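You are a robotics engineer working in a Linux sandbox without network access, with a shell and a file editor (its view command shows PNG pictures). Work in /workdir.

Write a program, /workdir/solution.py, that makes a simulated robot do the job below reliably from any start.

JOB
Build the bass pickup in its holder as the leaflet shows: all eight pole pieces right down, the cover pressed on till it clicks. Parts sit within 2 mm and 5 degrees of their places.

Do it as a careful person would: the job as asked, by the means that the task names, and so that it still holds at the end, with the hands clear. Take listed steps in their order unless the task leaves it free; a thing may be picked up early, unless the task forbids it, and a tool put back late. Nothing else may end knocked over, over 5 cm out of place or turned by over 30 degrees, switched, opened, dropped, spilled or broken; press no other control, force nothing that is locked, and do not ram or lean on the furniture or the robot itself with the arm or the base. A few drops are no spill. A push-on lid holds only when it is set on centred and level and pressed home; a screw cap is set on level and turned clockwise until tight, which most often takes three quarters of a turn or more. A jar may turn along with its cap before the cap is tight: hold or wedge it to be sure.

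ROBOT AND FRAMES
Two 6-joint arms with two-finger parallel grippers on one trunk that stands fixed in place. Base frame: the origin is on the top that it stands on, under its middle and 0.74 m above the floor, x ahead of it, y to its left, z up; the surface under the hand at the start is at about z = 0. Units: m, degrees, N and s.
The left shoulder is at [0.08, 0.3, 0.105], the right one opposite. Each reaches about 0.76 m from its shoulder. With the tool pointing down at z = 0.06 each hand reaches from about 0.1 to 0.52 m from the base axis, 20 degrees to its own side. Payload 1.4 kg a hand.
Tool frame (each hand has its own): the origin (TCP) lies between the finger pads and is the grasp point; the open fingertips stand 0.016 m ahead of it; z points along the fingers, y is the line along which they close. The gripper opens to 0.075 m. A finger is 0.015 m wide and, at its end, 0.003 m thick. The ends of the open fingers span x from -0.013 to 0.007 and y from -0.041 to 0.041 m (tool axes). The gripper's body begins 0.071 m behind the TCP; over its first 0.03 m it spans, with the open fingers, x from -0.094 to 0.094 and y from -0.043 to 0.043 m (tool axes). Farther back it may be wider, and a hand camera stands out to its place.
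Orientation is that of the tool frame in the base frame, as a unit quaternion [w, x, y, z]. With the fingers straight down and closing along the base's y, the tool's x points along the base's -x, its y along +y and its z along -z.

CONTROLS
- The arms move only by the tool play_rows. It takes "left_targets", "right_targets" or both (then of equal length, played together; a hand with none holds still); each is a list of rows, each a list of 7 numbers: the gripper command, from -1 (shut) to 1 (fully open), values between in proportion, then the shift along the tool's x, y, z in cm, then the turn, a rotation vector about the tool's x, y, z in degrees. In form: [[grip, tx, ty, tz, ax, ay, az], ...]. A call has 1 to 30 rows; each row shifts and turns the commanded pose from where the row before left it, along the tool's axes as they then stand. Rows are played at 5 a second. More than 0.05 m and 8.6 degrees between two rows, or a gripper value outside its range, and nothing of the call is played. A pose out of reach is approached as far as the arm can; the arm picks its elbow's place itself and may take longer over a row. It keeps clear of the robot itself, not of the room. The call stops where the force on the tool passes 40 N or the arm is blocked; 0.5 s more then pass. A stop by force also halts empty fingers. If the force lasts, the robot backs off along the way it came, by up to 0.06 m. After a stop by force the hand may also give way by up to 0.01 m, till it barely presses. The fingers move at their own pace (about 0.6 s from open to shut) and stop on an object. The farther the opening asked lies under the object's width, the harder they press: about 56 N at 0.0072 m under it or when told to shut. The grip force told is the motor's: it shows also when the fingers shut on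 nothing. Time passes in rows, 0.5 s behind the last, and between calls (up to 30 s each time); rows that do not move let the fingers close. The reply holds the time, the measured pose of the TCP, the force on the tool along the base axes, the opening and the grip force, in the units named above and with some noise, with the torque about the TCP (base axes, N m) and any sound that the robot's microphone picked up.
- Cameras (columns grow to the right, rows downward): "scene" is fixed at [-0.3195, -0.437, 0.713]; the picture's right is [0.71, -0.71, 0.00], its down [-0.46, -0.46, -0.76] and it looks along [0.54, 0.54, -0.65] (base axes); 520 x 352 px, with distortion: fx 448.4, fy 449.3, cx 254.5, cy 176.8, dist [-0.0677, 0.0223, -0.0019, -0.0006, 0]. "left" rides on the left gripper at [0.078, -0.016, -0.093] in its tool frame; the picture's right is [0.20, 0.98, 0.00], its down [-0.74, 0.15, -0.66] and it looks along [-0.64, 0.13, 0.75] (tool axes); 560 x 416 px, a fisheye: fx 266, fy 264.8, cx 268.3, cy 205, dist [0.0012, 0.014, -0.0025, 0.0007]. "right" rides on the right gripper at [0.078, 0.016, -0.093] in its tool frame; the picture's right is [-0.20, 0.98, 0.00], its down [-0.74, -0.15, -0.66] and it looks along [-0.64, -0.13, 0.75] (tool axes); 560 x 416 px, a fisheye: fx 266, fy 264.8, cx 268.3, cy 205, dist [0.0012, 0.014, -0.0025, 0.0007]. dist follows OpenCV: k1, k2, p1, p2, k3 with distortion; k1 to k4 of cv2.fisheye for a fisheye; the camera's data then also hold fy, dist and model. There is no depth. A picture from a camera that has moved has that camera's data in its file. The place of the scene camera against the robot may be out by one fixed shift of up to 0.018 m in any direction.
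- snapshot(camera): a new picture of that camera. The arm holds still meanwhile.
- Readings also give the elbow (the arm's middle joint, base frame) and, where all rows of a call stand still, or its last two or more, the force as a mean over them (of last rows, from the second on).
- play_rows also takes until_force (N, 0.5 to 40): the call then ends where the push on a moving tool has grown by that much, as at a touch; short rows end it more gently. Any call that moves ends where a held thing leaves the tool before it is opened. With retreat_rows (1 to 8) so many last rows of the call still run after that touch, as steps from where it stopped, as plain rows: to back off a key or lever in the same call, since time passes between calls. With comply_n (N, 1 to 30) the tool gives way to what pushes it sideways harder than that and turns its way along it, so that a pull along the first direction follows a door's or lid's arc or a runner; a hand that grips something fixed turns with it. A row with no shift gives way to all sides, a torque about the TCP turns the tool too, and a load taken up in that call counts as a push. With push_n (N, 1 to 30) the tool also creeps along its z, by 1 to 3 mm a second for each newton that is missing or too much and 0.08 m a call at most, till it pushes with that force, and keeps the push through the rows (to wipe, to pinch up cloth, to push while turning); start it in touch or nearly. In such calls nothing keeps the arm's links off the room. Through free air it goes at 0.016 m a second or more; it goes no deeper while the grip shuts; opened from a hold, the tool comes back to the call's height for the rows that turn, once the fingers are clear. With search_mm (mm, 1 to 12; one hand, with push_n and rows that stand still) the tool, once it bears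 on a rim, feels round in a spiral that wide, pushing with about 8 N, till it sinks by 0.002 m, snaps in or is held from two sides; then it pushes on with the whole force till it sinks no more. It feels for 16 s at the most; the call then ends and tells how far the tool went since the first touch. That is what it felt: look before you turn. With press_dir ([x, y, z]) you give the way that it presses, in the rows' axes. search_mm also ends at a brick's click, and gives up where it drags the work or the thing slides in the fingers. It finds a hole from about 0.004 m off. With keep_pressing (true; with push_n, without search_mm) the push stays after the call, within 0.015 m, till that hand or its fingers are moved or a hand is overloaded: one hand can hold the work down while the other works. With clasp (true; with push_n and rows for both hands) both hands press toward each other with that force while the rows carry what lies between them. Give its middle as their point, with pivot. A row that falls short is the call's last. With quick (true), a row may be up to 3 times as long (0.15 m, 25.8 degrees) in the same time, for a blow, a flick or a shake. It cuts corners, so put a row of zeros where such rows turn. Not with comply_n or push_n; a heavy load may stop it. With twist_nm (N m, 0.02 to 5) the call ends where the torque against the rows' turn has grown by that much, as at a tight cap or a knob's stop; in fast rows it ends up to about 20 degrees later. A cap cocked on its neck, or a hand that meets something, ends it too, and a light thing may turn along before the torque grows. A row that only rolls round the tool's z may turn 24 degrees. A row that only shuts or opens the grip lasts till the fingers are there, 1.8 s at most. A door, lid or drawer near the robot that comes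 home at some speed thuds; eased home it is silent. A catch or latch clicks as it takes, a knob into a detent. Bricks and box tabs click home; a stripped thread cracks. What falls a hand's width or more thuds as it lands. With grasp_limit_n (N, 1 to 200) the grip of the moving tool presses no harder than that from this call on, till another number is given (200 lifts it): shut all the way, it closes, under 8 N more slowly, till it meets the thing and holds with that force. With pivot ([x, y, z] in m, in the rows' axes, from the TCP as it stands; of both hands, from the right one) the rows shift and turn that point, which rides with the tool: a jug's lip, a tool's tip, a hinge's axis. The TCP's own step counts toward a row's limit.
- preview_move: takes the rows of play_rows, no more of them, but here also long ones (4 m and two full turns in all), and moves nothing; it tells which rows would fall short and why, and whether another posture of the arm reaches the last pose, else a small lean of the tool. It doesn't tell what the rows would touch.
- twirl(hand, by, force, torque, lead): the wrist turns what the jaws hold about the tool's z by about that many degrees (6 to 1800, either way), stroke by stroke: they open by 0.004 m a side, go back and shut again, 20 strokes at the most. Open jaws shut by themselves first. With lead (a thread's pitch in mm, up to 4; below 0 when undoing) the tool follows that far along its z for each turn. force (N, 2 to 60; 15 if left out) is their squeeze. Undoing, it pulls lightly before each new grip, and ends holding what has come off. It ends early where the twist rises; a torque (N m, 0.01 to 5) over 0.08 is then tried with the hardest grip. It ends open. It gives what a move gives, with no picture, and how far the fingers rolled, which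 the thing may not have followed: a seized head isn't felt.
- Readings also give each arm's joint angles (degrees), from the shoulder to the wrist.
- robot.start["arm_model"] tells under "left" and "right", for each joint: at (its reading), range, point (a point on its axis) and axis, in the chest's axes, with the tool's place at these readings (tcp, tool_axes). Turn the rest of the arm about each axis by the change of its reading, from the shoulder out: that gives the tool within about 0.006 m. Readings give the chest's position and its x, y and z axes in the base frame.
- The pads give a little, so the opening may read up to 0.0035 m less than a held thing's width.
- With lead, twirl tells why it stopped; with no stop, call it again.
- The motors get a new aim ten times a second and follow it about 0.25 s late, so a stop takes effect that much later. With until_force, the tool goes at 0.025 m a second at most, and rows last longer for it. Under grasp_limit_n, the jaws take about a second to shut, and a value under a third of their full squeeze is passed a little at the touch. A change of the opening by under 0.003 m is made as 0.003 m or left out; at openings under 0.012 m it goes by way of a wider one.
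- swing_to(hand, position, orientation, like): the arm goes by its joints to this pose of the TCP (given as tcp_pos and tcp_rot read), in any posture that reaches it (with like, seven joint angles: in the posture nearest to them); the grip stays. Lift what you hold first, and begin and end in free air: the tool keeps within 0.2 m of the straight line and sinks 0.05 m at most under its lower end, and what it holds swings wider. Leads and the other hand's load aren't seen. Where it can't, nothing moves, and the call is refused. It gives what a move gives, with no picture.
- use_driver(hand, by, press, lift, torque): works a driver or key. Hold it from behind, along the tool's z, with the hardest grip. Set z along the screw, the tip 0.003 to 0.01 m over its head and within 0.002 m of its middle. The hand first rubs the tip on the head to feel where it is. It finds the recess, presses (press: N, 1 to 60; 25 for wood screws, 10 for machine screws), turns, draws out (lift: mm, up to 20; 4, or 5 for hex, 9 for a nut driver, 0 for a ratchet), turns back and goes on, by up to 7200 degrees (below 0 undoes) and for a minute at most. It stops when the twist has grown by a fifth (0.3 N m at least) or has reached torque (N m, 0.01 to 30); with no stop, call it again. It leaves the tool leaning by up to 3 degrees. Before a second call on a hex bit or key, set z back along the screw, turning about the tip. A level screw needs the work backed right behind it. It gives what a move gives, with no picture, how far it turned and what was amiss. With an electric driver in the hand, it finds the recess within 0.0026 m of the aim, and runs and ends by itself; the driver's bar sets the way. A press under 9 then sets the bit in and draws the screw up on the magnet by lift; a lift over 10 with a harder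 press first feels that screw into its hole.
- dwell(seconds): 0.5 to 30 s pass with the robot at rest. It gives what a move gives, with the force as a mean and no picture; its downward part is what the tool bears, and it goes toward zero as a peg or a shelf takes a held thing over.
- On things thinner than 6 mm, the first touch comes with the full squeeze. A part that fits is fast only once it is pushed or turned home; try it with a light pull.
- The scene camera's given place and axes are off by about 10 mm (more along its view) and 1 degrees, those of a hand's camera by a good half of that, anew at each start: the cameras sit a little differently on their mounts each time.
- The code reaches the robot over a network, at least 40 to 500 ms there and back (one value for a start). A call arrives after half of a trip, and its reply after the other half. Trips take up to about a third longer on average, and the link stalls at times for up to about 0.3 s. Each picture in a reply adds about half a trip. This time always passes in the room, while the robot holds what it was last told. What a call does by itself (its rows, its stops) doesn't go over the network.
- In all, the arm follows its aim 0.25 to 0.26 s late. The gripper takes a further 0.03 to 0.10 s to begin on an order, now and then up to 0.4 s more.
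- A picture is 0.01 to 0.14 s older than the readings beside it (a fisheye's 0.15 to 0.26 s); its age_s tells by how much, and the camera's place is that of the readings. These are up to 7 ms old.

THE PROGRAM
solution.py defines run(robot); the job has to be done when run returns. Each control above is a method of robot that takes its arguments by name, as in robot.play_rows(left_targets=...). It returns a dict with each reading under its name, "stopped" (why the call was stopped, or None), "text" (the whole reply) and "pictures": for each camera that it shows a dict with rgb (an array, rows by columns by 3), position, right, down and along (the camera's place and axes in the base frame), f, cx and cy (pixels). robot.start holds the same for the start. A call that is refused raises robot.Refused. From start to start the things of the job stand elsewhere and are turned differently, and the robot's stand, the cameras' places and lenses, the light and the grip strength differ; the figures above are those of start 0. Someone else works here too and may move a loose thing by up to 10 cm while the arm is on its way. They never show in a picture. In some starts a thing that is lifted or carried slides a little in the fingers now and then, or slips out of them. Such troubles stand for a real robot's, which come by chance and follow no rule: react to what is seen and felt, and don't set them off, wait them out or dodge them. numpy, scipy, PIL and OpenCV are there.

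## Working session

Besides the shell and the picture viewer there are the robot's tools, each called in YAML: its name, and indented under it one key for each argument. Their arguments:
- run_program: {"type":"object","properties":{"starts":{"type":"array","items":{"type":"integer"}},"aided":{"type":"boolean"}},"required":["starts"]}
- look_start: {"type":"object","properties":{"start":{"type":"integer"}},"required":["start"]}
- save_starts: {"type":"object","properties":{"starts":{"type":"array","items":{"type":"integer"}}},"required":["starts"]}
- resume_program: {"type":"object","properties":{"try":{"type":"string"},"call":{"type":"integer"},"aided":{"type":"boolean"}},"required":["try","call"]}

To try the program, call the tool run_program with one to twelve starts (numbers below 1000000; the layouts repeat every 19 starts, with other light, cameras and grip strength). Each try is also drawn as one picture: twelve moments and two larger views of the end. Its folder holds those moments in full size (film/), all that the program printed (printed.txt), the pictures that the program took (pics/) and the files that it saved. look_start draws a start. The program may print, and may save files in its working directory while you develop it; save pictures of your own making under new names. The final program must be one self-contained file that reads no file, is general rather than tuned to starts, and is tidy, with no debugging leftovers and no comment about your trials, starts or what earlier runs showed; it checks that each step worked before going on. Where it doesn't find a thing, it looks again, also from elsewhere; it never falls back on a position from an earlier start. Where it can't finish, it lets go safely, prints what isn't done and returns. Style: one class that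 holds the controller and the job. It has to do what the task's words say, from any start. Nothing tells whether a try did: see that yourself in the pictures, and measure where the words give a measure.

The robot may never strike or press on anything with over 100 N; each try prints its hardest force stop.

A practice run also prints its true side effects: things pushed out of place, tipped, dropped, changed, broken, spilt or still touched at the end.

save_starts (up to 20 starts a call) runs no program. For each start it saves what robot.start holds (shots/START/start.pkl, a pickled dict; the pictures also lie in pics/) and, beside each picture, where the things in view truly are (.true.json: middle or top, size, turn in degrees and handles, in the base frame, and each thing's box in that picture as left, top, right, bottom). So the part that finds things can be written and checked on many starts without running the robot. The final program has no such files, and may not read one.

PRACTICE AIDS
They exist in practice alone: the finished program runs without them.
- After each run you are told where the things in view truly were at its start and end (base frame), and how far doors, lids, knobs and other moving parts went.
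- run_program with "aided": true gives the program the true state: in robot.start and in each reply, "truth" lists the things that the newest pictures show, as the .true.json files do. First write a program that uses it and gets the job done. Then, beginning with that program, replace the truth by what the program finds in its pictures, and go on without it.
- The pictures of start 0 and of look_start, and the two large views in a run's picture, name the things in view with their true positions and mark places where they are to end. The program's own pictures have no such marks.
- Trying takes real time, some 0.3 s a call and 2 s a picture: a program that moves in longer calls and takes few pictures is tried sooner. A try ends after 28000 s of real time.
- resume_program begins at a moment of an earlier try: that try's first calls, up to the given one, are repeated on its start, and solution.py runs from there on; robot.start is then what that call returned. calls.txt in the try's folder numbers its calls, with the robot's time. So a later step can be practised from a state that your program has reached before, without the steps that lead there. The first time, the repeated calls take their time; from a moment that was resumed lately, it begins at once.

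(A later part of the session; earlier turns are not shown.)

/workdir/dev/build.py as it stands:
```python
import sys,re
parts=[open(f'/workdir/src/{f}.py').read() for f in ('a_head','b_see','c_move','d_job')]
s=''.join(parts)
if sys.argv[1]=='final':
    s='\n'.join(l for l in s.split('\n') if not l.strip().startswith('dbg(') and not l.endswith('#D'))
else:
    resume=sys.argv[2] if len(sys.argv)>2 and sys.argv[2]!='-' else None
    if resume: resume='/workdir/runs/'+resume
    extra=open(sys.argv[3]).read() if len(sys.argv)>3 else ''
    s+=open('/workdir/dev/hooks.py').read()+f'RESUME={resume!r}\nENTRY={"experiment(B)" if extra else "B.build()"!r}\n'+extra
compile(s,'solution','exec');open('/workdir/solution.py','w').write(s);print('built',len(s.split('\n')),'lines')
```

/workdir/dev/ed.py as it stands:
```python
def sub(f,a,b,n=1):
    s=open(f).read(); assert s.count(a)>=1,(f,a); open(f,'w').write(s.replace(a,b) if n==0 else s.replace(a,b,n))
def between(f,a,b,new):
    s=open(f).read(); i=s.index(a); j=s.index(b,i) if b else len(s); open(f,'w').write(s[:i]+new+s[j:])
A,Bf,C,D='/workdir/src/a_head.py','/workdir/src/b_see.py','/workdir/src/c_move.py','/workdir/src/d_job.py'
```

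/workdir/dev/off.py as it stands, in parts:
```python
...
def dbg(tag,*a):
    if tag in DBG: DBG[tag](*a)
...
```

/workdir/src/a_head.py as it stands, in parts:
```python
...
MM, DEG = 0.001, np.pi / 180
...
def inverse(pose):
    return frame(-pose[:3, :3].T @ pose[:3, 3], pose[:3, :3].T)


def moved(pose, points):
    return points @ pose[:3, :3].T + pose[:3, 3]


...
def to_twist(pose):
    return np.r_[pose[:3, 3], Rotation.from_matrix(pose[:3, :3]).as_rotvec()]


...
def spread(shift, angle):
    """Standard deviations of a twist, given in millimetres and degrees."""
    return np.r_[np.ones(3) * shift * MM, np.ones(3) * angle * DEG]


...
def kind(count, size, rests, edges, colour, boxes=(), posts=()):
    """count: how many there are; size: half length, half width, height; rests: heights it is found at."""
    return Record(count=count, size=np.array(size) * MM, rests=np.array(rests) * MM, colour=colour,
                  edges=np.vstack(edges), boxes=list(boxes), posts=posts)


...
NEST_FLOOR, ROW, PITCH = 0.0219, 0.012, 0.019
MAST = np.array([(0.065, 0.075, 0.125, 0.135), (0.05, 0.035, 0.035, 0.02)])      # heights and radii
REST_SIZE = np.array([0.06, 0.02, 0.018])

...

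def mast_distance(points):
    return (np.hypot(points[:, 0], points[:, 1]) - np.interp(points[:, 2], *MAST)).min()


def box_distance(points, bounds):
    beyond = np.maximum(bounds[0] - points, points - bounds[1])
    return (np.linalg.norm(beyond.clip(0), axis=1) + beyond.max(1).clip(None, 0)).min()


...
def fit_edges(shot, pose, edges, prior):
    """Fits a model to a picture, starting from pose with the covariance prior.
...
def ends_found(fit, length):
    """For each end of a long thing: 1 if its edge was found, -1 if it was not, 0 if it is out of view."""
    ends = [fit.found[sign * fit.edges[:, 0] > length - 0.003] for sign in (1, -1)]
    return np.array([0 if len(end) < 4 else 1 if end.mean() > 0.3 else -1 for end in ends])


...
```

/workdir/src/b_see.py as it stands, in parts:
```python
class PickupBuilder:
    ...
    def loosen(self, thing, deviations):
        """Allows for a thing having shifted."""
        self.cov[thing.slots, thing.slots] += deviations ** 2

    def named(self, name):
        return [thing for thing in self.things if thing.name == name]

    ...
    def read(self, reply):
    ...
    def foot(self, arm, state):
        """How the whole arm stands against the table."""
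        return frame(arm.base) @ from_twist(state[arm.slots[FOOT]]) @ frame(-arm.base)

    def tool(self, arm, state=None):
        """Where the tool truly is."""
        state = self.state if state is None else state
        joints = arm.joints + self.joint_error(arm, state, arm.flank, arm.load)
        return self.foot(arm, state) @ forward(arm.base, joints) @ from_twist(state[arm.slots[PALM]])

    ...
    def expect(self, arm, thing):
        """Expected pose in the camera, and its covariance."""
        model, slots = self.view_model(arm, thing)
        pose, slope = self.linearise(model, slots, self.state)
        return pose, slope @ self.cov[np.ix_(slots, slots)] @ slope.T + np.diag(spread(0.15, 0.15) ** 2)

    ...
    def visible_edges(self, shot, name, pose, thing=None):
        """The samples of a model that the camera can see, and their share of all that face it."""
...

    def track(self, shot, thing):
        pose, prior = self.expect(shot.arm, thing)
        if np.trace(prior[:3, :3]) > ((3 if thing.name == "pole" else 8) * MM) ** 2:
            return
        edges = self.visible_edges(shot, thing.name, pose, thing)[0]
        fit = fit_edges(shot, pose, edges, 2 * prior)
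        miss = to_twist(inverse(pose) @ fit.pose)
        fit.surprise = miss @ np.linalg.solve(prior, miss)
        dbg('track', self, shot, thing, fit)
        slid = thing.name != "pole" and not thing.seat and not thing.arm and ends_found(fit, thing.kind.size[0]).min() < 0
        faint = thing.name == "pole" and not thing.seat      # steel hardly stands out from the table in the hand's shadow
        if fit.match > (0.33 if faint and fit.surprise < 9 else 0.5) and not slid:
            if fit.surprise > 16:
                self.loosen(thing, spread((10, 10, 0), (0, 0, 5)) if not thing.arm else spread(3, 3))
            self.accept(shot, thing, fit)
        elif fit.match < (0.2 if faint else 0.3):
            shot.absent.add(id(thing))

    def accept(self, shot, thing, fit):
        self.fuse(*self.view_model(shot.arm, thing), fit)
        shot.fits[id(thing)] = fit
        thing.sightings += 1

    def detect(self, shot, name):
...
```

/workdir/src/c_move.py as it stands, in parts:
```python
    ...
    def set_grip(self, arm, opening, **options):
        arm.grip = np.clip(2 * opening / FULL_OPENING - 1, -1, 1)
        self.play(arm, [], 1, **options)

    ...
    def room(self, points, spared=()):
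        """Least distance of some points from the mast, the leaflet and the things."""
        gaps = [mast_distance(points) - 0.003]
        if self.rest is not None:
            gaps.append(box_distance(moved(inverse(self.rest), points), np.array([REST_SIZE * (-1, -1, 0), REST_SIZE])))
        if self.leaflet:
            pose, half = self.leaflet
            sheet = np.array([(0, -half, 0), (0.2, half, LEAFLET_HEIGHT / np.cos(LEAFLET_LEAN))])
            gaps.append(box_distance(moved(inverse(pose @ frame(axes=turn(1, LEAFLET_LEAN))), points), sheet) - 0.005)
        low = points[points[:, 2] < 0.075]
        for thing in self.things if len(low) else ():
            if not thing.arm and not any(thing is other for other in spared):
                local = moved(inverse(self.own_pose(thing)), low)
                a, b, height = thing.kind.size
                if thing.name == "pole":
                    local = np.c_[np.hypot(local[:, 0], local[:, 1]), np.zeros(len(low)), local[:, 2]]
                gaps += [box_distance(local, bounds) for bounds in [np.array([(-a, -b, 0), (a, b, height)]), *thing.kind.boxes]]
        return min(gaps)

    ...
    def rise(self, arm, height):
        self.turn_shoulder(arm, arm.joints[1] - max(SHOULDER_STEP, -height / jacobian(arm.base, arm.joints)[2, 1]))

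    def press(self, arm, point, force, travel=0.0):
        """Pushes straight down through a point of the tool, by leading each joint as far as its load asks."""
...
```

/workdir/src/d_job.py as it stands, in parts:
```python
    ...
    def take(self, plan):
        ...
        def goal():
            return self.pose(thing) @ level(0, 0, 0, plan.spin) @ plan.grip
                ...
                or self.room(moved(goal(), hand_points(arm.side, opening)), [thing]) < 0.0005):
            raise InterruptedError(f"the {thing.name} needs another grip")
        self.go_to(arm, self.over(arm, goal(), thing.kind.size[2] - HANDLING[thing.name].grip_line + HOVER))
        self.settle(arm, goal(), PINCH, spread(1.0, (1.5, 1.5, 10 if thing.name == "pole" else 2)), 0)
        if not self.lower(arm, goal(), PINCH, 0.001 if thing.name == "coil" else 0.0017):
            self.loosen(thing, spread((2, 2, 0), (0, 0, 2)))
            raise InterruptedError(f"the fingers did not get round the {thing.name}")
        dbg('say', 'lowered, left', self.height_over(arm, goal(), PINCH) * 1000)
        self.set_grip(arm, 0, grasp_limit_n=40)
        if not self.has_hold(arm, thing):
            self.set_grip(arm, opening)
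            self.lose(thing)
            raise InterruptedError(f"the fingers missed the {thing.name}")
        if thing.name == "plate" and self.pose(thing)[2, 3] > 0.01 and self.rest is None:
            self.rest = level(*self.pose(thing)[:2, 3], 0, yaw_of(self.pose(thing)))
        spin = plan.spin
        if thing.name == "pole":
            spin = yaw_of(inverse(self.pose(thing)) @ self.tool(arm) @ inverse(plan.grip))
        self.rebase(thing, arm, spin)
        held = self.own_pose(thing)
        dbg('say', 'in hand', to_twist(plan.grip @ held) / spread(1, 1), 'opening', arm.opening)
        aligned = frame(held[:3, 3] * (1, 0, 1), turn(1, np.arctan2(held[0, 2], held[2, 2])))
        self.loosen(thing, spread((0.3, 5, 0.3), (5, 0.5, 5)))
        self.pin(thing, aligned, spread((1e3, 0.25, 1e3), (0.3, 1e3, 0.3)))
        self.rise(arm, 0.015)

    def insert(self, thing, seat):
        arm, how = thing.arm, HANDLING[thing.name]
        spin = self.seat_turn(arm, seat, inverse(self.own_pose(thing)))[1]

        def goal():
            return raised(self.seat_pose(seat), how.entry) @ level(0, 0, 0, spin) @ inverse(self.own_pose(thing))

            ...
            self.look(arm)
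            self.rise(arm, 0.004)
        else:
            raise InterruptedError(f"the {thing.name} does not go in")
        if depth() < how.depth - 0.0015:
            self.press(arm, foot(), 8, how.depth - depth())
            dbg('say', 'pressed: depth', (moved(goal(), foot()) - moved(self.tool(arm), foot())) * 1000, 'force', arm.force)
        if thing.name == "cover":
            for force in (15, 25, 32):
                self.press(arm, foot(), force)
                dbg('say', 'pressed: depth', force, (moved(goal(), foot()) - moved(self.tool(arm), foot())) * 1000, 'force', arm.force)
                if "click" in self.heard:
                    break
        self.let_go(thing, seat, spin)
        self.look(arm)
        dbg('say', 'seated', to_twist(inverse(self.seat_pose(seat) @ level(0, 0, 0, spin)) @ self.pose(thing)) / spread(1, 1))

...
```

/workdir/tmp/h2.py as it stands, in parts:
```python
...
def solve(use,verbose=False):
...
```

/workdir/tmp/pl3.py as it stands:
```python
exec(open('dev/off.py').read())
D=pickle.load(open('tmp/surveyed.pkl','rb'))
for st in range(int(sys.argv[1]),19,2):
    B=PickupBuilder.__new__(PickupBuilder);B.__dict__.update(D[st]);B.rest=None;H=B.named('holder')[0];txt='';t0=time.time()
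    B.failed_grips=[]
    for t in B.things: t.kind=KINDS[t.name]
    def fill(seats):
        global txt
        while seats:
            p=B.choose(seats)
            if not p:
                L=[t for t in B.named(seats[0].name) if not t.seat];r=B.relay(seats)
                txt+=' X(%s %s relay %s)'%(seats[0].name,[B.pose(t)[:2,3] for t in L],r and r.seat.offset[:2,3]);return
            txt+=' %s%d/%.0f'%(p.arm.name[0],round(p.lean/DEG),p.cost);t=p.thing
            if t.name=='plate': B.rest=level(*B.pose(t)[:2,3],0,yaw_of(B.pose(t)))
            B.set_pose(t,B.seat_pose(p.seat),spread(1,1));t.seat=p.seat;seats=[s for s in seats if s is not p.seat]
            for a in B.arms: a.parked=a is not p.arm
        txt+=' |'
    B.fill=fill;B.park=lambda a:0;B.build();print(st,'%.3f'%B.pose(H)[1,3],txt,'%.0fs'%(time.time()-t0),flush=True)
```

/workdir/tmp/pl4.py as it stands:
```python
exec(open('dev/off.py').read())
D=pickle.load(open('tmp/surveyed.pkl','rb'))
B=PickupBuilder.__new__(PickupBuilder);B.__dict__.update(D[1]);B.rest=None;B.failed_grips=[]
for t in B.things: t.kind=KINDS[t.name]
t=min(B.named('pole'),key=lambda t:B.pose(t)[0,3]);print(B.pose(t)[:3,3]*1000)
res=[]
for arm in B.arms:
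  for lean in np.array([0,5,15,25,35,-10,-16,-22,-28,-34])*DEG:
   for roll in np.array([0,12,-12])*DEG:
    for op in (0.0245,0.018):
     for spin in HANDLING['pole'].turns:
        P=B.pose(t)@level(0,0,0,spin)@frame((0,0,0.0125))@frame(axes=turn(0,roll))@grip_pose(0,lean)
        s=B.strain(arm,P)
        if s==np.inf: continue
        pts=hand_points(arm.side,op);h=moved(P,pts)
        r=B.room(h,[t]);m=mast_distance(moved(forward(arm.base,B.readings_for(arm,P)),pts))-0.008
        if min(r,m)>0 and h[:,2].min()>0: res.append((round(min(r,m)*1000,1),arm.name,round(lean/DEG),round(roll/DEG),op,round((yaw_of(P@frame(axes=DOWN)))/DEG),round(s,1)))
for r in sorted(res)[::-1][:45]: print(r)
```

View /workdir/tmp/a.png

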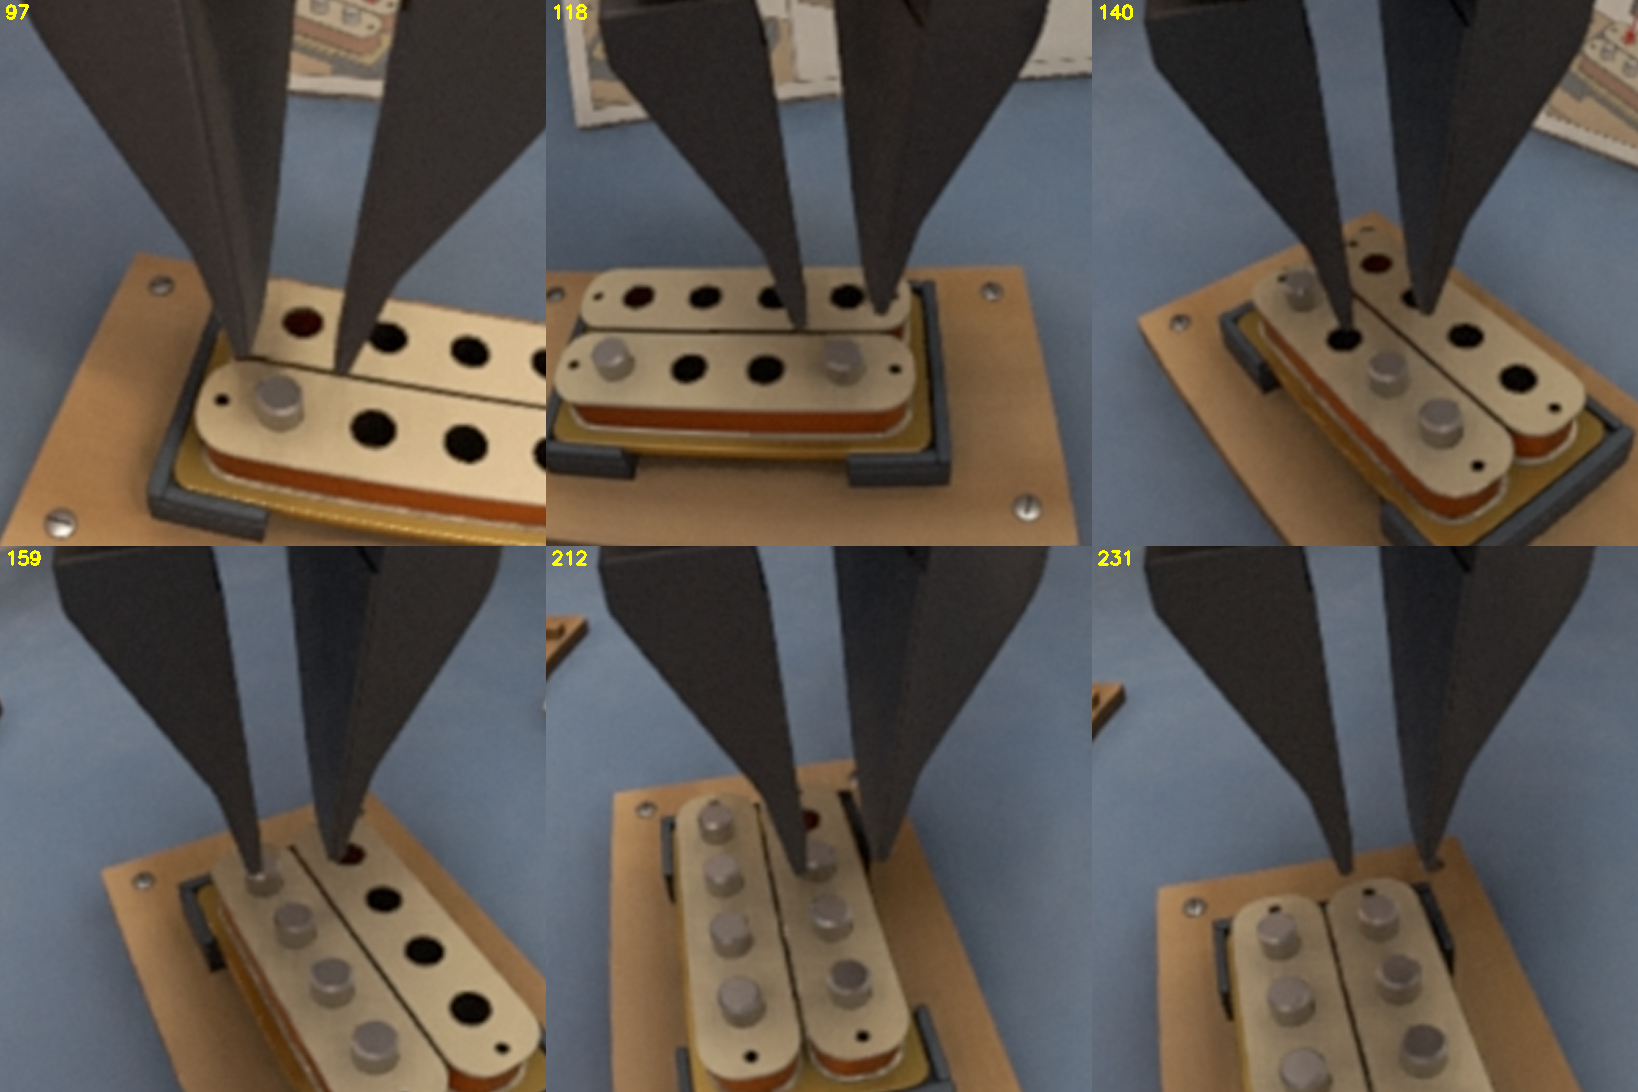

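```bash
cd /workdir; python3 - <<'EOF'
exec(open('dev/ed.py').read())
between(A,'MAST = np.array','REST_SIZE','''# The robot's own mast and the stands of its arms: each has a place, heights and the radii there.
COLUMNS = [((0, 0), (0.065, 0.075, 0.125, 0.135), (0.05, 0.035, 0.035, 0.02)),
           *[((0.06, y), (0.125, 0.15, 0.17), (0.075, 0.055, 0)) for y in (0.3, -0.3)]]
''')
between(A,'def mast_distance','def box_distance','''def robot_distance(points):
    return min((np.linalg.norm(points[:, :2] - place, axis=1) - np.interp(points[:, 2], heights, radii)).min()
               for place, heights, radii in COLUMNS)


''')
sub(C,'mast_distance','robot_distance',0); sub(D,'mast_distance','robot_distance',0)
sub(C,'from the mast, the leaflet','from the robot, the leaflet')
between(Bf,'    def track(self','    def accept','''    def track(self, shot, thing):
        pose, prior = self.expect(shot.arm, thing)
        if np.trace(prior[:3, :3]) > ((3 if thing.name == "pole" else 8) * MM) ** 2:
            return
        edges = self.visible_edges(shot, thing.name, pose, thing)[0]
        loose = not thing.seat and not thing.arm
        fit = fit_edges(shot, pose, edges, 2 * prior)
        if fit.match < 0.6 and not thing.seat:
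            wider = fit_edges(shot, pose, edges, 2 * prior + np.diag(spread((1, 1, 0.5), (0.5, 0.5, 1)) ** 2))
            fit = wider if wider.match > fit.match + 0.05 else fit
        miss = to_twist(inverse(pose) @ fit.pose)
        fit.surprise = miss @ np.linalg.solve(prior, miss)
        dbg('track', self, shot, thing, fit)
        slid = loose and thing.name != "pole" and ends_found(fit, thing.kind.size[0]).min() < 0
        # Steel and black hardly stand out in the hand's shadow; a weak match will do if it lies where it is expected.
        if fit.match > (0.33 if fit.surprise < 16 and not thing.seat else 0.5) and not slid:
            if fit.surprise > 16:
                self.loosen(thing, spread((10, 10, 0), (0, 0, 5)) if not thing.arm else spread(3, 3))
            self.accept(shot, thing, fit)
        elif fit.match < 0.2 or slid and fit.match < 0.35:
            shot.absent.add(id(thing))

''')
sub(D,'self.set_grip(arm, 0, grasp_limit_n=40)','self.set_grip(arm, 0, grasp_limit_n=200 if thing.name == "cover" else 40)')
sub(D,'''            for force in (15, 25, 32):
                self.press(arm, foot(), force)
                dbg('say', 'pressed: depth', force, (moved(goal(), foot()) - moved(self.tool(arm), foot())) * 1000, 'force', arm.force)
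                if "click" in self.heard:
                    break
''','''            for force in (13, 17, 21, 25, 29):
                if "snap" in self.heard or "click" in self.heard:
                    break
                self.press(arm, foot(), force)
                dbg('say', 'pressed: depth', force, (moved(goal(), foot()) - moved(self.tool(arm), foot())) * 1000, 'force', arm.force)
''')
# block may be dragged
sub(D,'''        self.rise(arm, 0.015)
''','''        self.rise(arm, 0.015)
        if planned[2, 3] > 0.018 and thing.name == "pole":
            for other in self.named("block") + [pole for pole in self.named("pole") if not pole.seat and not pole.arm and self.pose(pole)[2, 3] > 0.002]:
                self.loosen(other, spread((1, 1, 0), (0, 0, 0.7 * (other.name == "block"))))
''')
EOF
sed -i 's/D=pickle.load(open(.tmp\/surveyed.pkl.,.rb.))/D={**pickle.load(open("tmp\/surveyed0.pkl","rb")),**pickle.load(open("tmp\/surveyed1.pkl","rb"))}/' tmp/pl3.py tmp/pl4.py; export OMP_NUM_THREADS=1; (python3 tmp/pl3.py 0 > tmp/p0.txt 2>&1 & python3 tmp/pl3.py 1 > tmp/p1.txt 2>&1; wait); cat tmp/p0.txt tmp/p1.txt | sort -n; python3 dev/build.py dev
```

```text
0 0.074  l5/2 | l5/1 l-5/2 | l5/1 l5/1 l10/2 l10/2 | l10/2 r5/2 r5/2 r5/3 | r5/2 | 10s
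1 0.075  l5/2 | l5/1 l5/2 | l35/12 l5/1 r10/2 r10/3 | r5/2 l10/2 l10/3 r10/3 | r5/2 | 12s
2 0.025  l5/2 | l10/1 l5/2 | l5/1 r5/1 r10/2 r10/2 | r5/2 r10/2 r5/3 r10/3 | r5/2 | 8s
3 0.225  l-10/4 | l5/1 l5/2 | l-16/6 l5/1 l5/1 l5/1 | l5/1 l5/2 l5/2 l5/2 | l5/3 | 8s
4 0.125  l5/2 | l5/1 l10/1 | l5/1 l5/1 l10/2 l10/3 | l10/2 l10/2 l10/3 r10/3 | l10/3 | 10s
5 0.124  l5/1 | l5/2 X(coil [array([0.15, 0.27])] relay None) l5/1 l5/1 l5/2 l10/2 | r15/4 | 8s
6 0.024  l5/2 | l5/1 l5/2 | r5/1 r5/1 r10/2 r10/2 | r5/2 r5/2 r5/2 r10/3 | r5/2 | 7s
7 0.024  l5/2 | l5/1 l5/2 | l5/1 r5/2 r10/2 r10/2 | r5/2 r10/2 r5/2 r5/3 | r5/2 | 8s
8 0.076  l5/1 | l5/1 l5/1 | l5/1 l5/1 l10/2 r10/2 | r5/2 r10/3 r10/3 l10/3 | r10/3 | 9s
9 0.025  l5/1 | l5/1 l5/2 | r-34/15 r5/1 r10/2 r10/2 | r5/2 r10/2 r5/3 r10/3 | r10/3 | 7s
10 -0.026  l5/2 | r5/1 l5/2 | r5/1 r5/1 r10/2 r10/2 | r5/2 r5/2 r5/2 r5/2 | r5/2 | 7s
11 0.074  l5/1 | l5/1 l5/2 | l5/1 l5/1 l10/2 r10/2 | r10/2 r5/2 r10/3 l10/3 | r5/3 | 9s
12 0.075  l5/1 | l5/1 l0/1 | l5/1 l5/1 r10/2 r10/2 | r5/2 l10/3 l10/3 r10/3 | r5/3 | 11s
13 0.025  l5/1 | l10/1 l-5/3 | l5/1 r5/2 r10/2 r10/2 | r5/2 r10/2 r5/3 r10/3 | r5/3 | 9s
14 0.125  l5/2 | l5/1 l5/1 | l5/1 l10/5 l5/2 l10/2 | l10/2 l10/2 l15/3 r10/3 | r15/3 | 10s
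15 0.025  l5/2 | l5/1 r10/2 | r5/1 r5/2 r10/2 r10/2 | r5/2 r5/2 r5/2 X(pole [] relay None) r5/2 | 7s
16 0.024  l5/1 | l5/1 l5/1 | l5/1 r5/1 r10/2 r10/2 | r5/2 r5/2 r10/3 r10/3 | r5/2 | 9s
17 0.123  l5/1 | l5/1 l10/1 | l5/1 l5/1 l5/2 l10/2 | l10/2 l10/2 l15/3 r10/3 | l10/3 | 7s
18 -0.075  r5/1 | r10/2 l10/2 | r-28/11 r5/1 r10/2 r5/2 | r5/2 r5/2 r5/2 r5/3 | r5/2 | 8s
built 1587 lines
```

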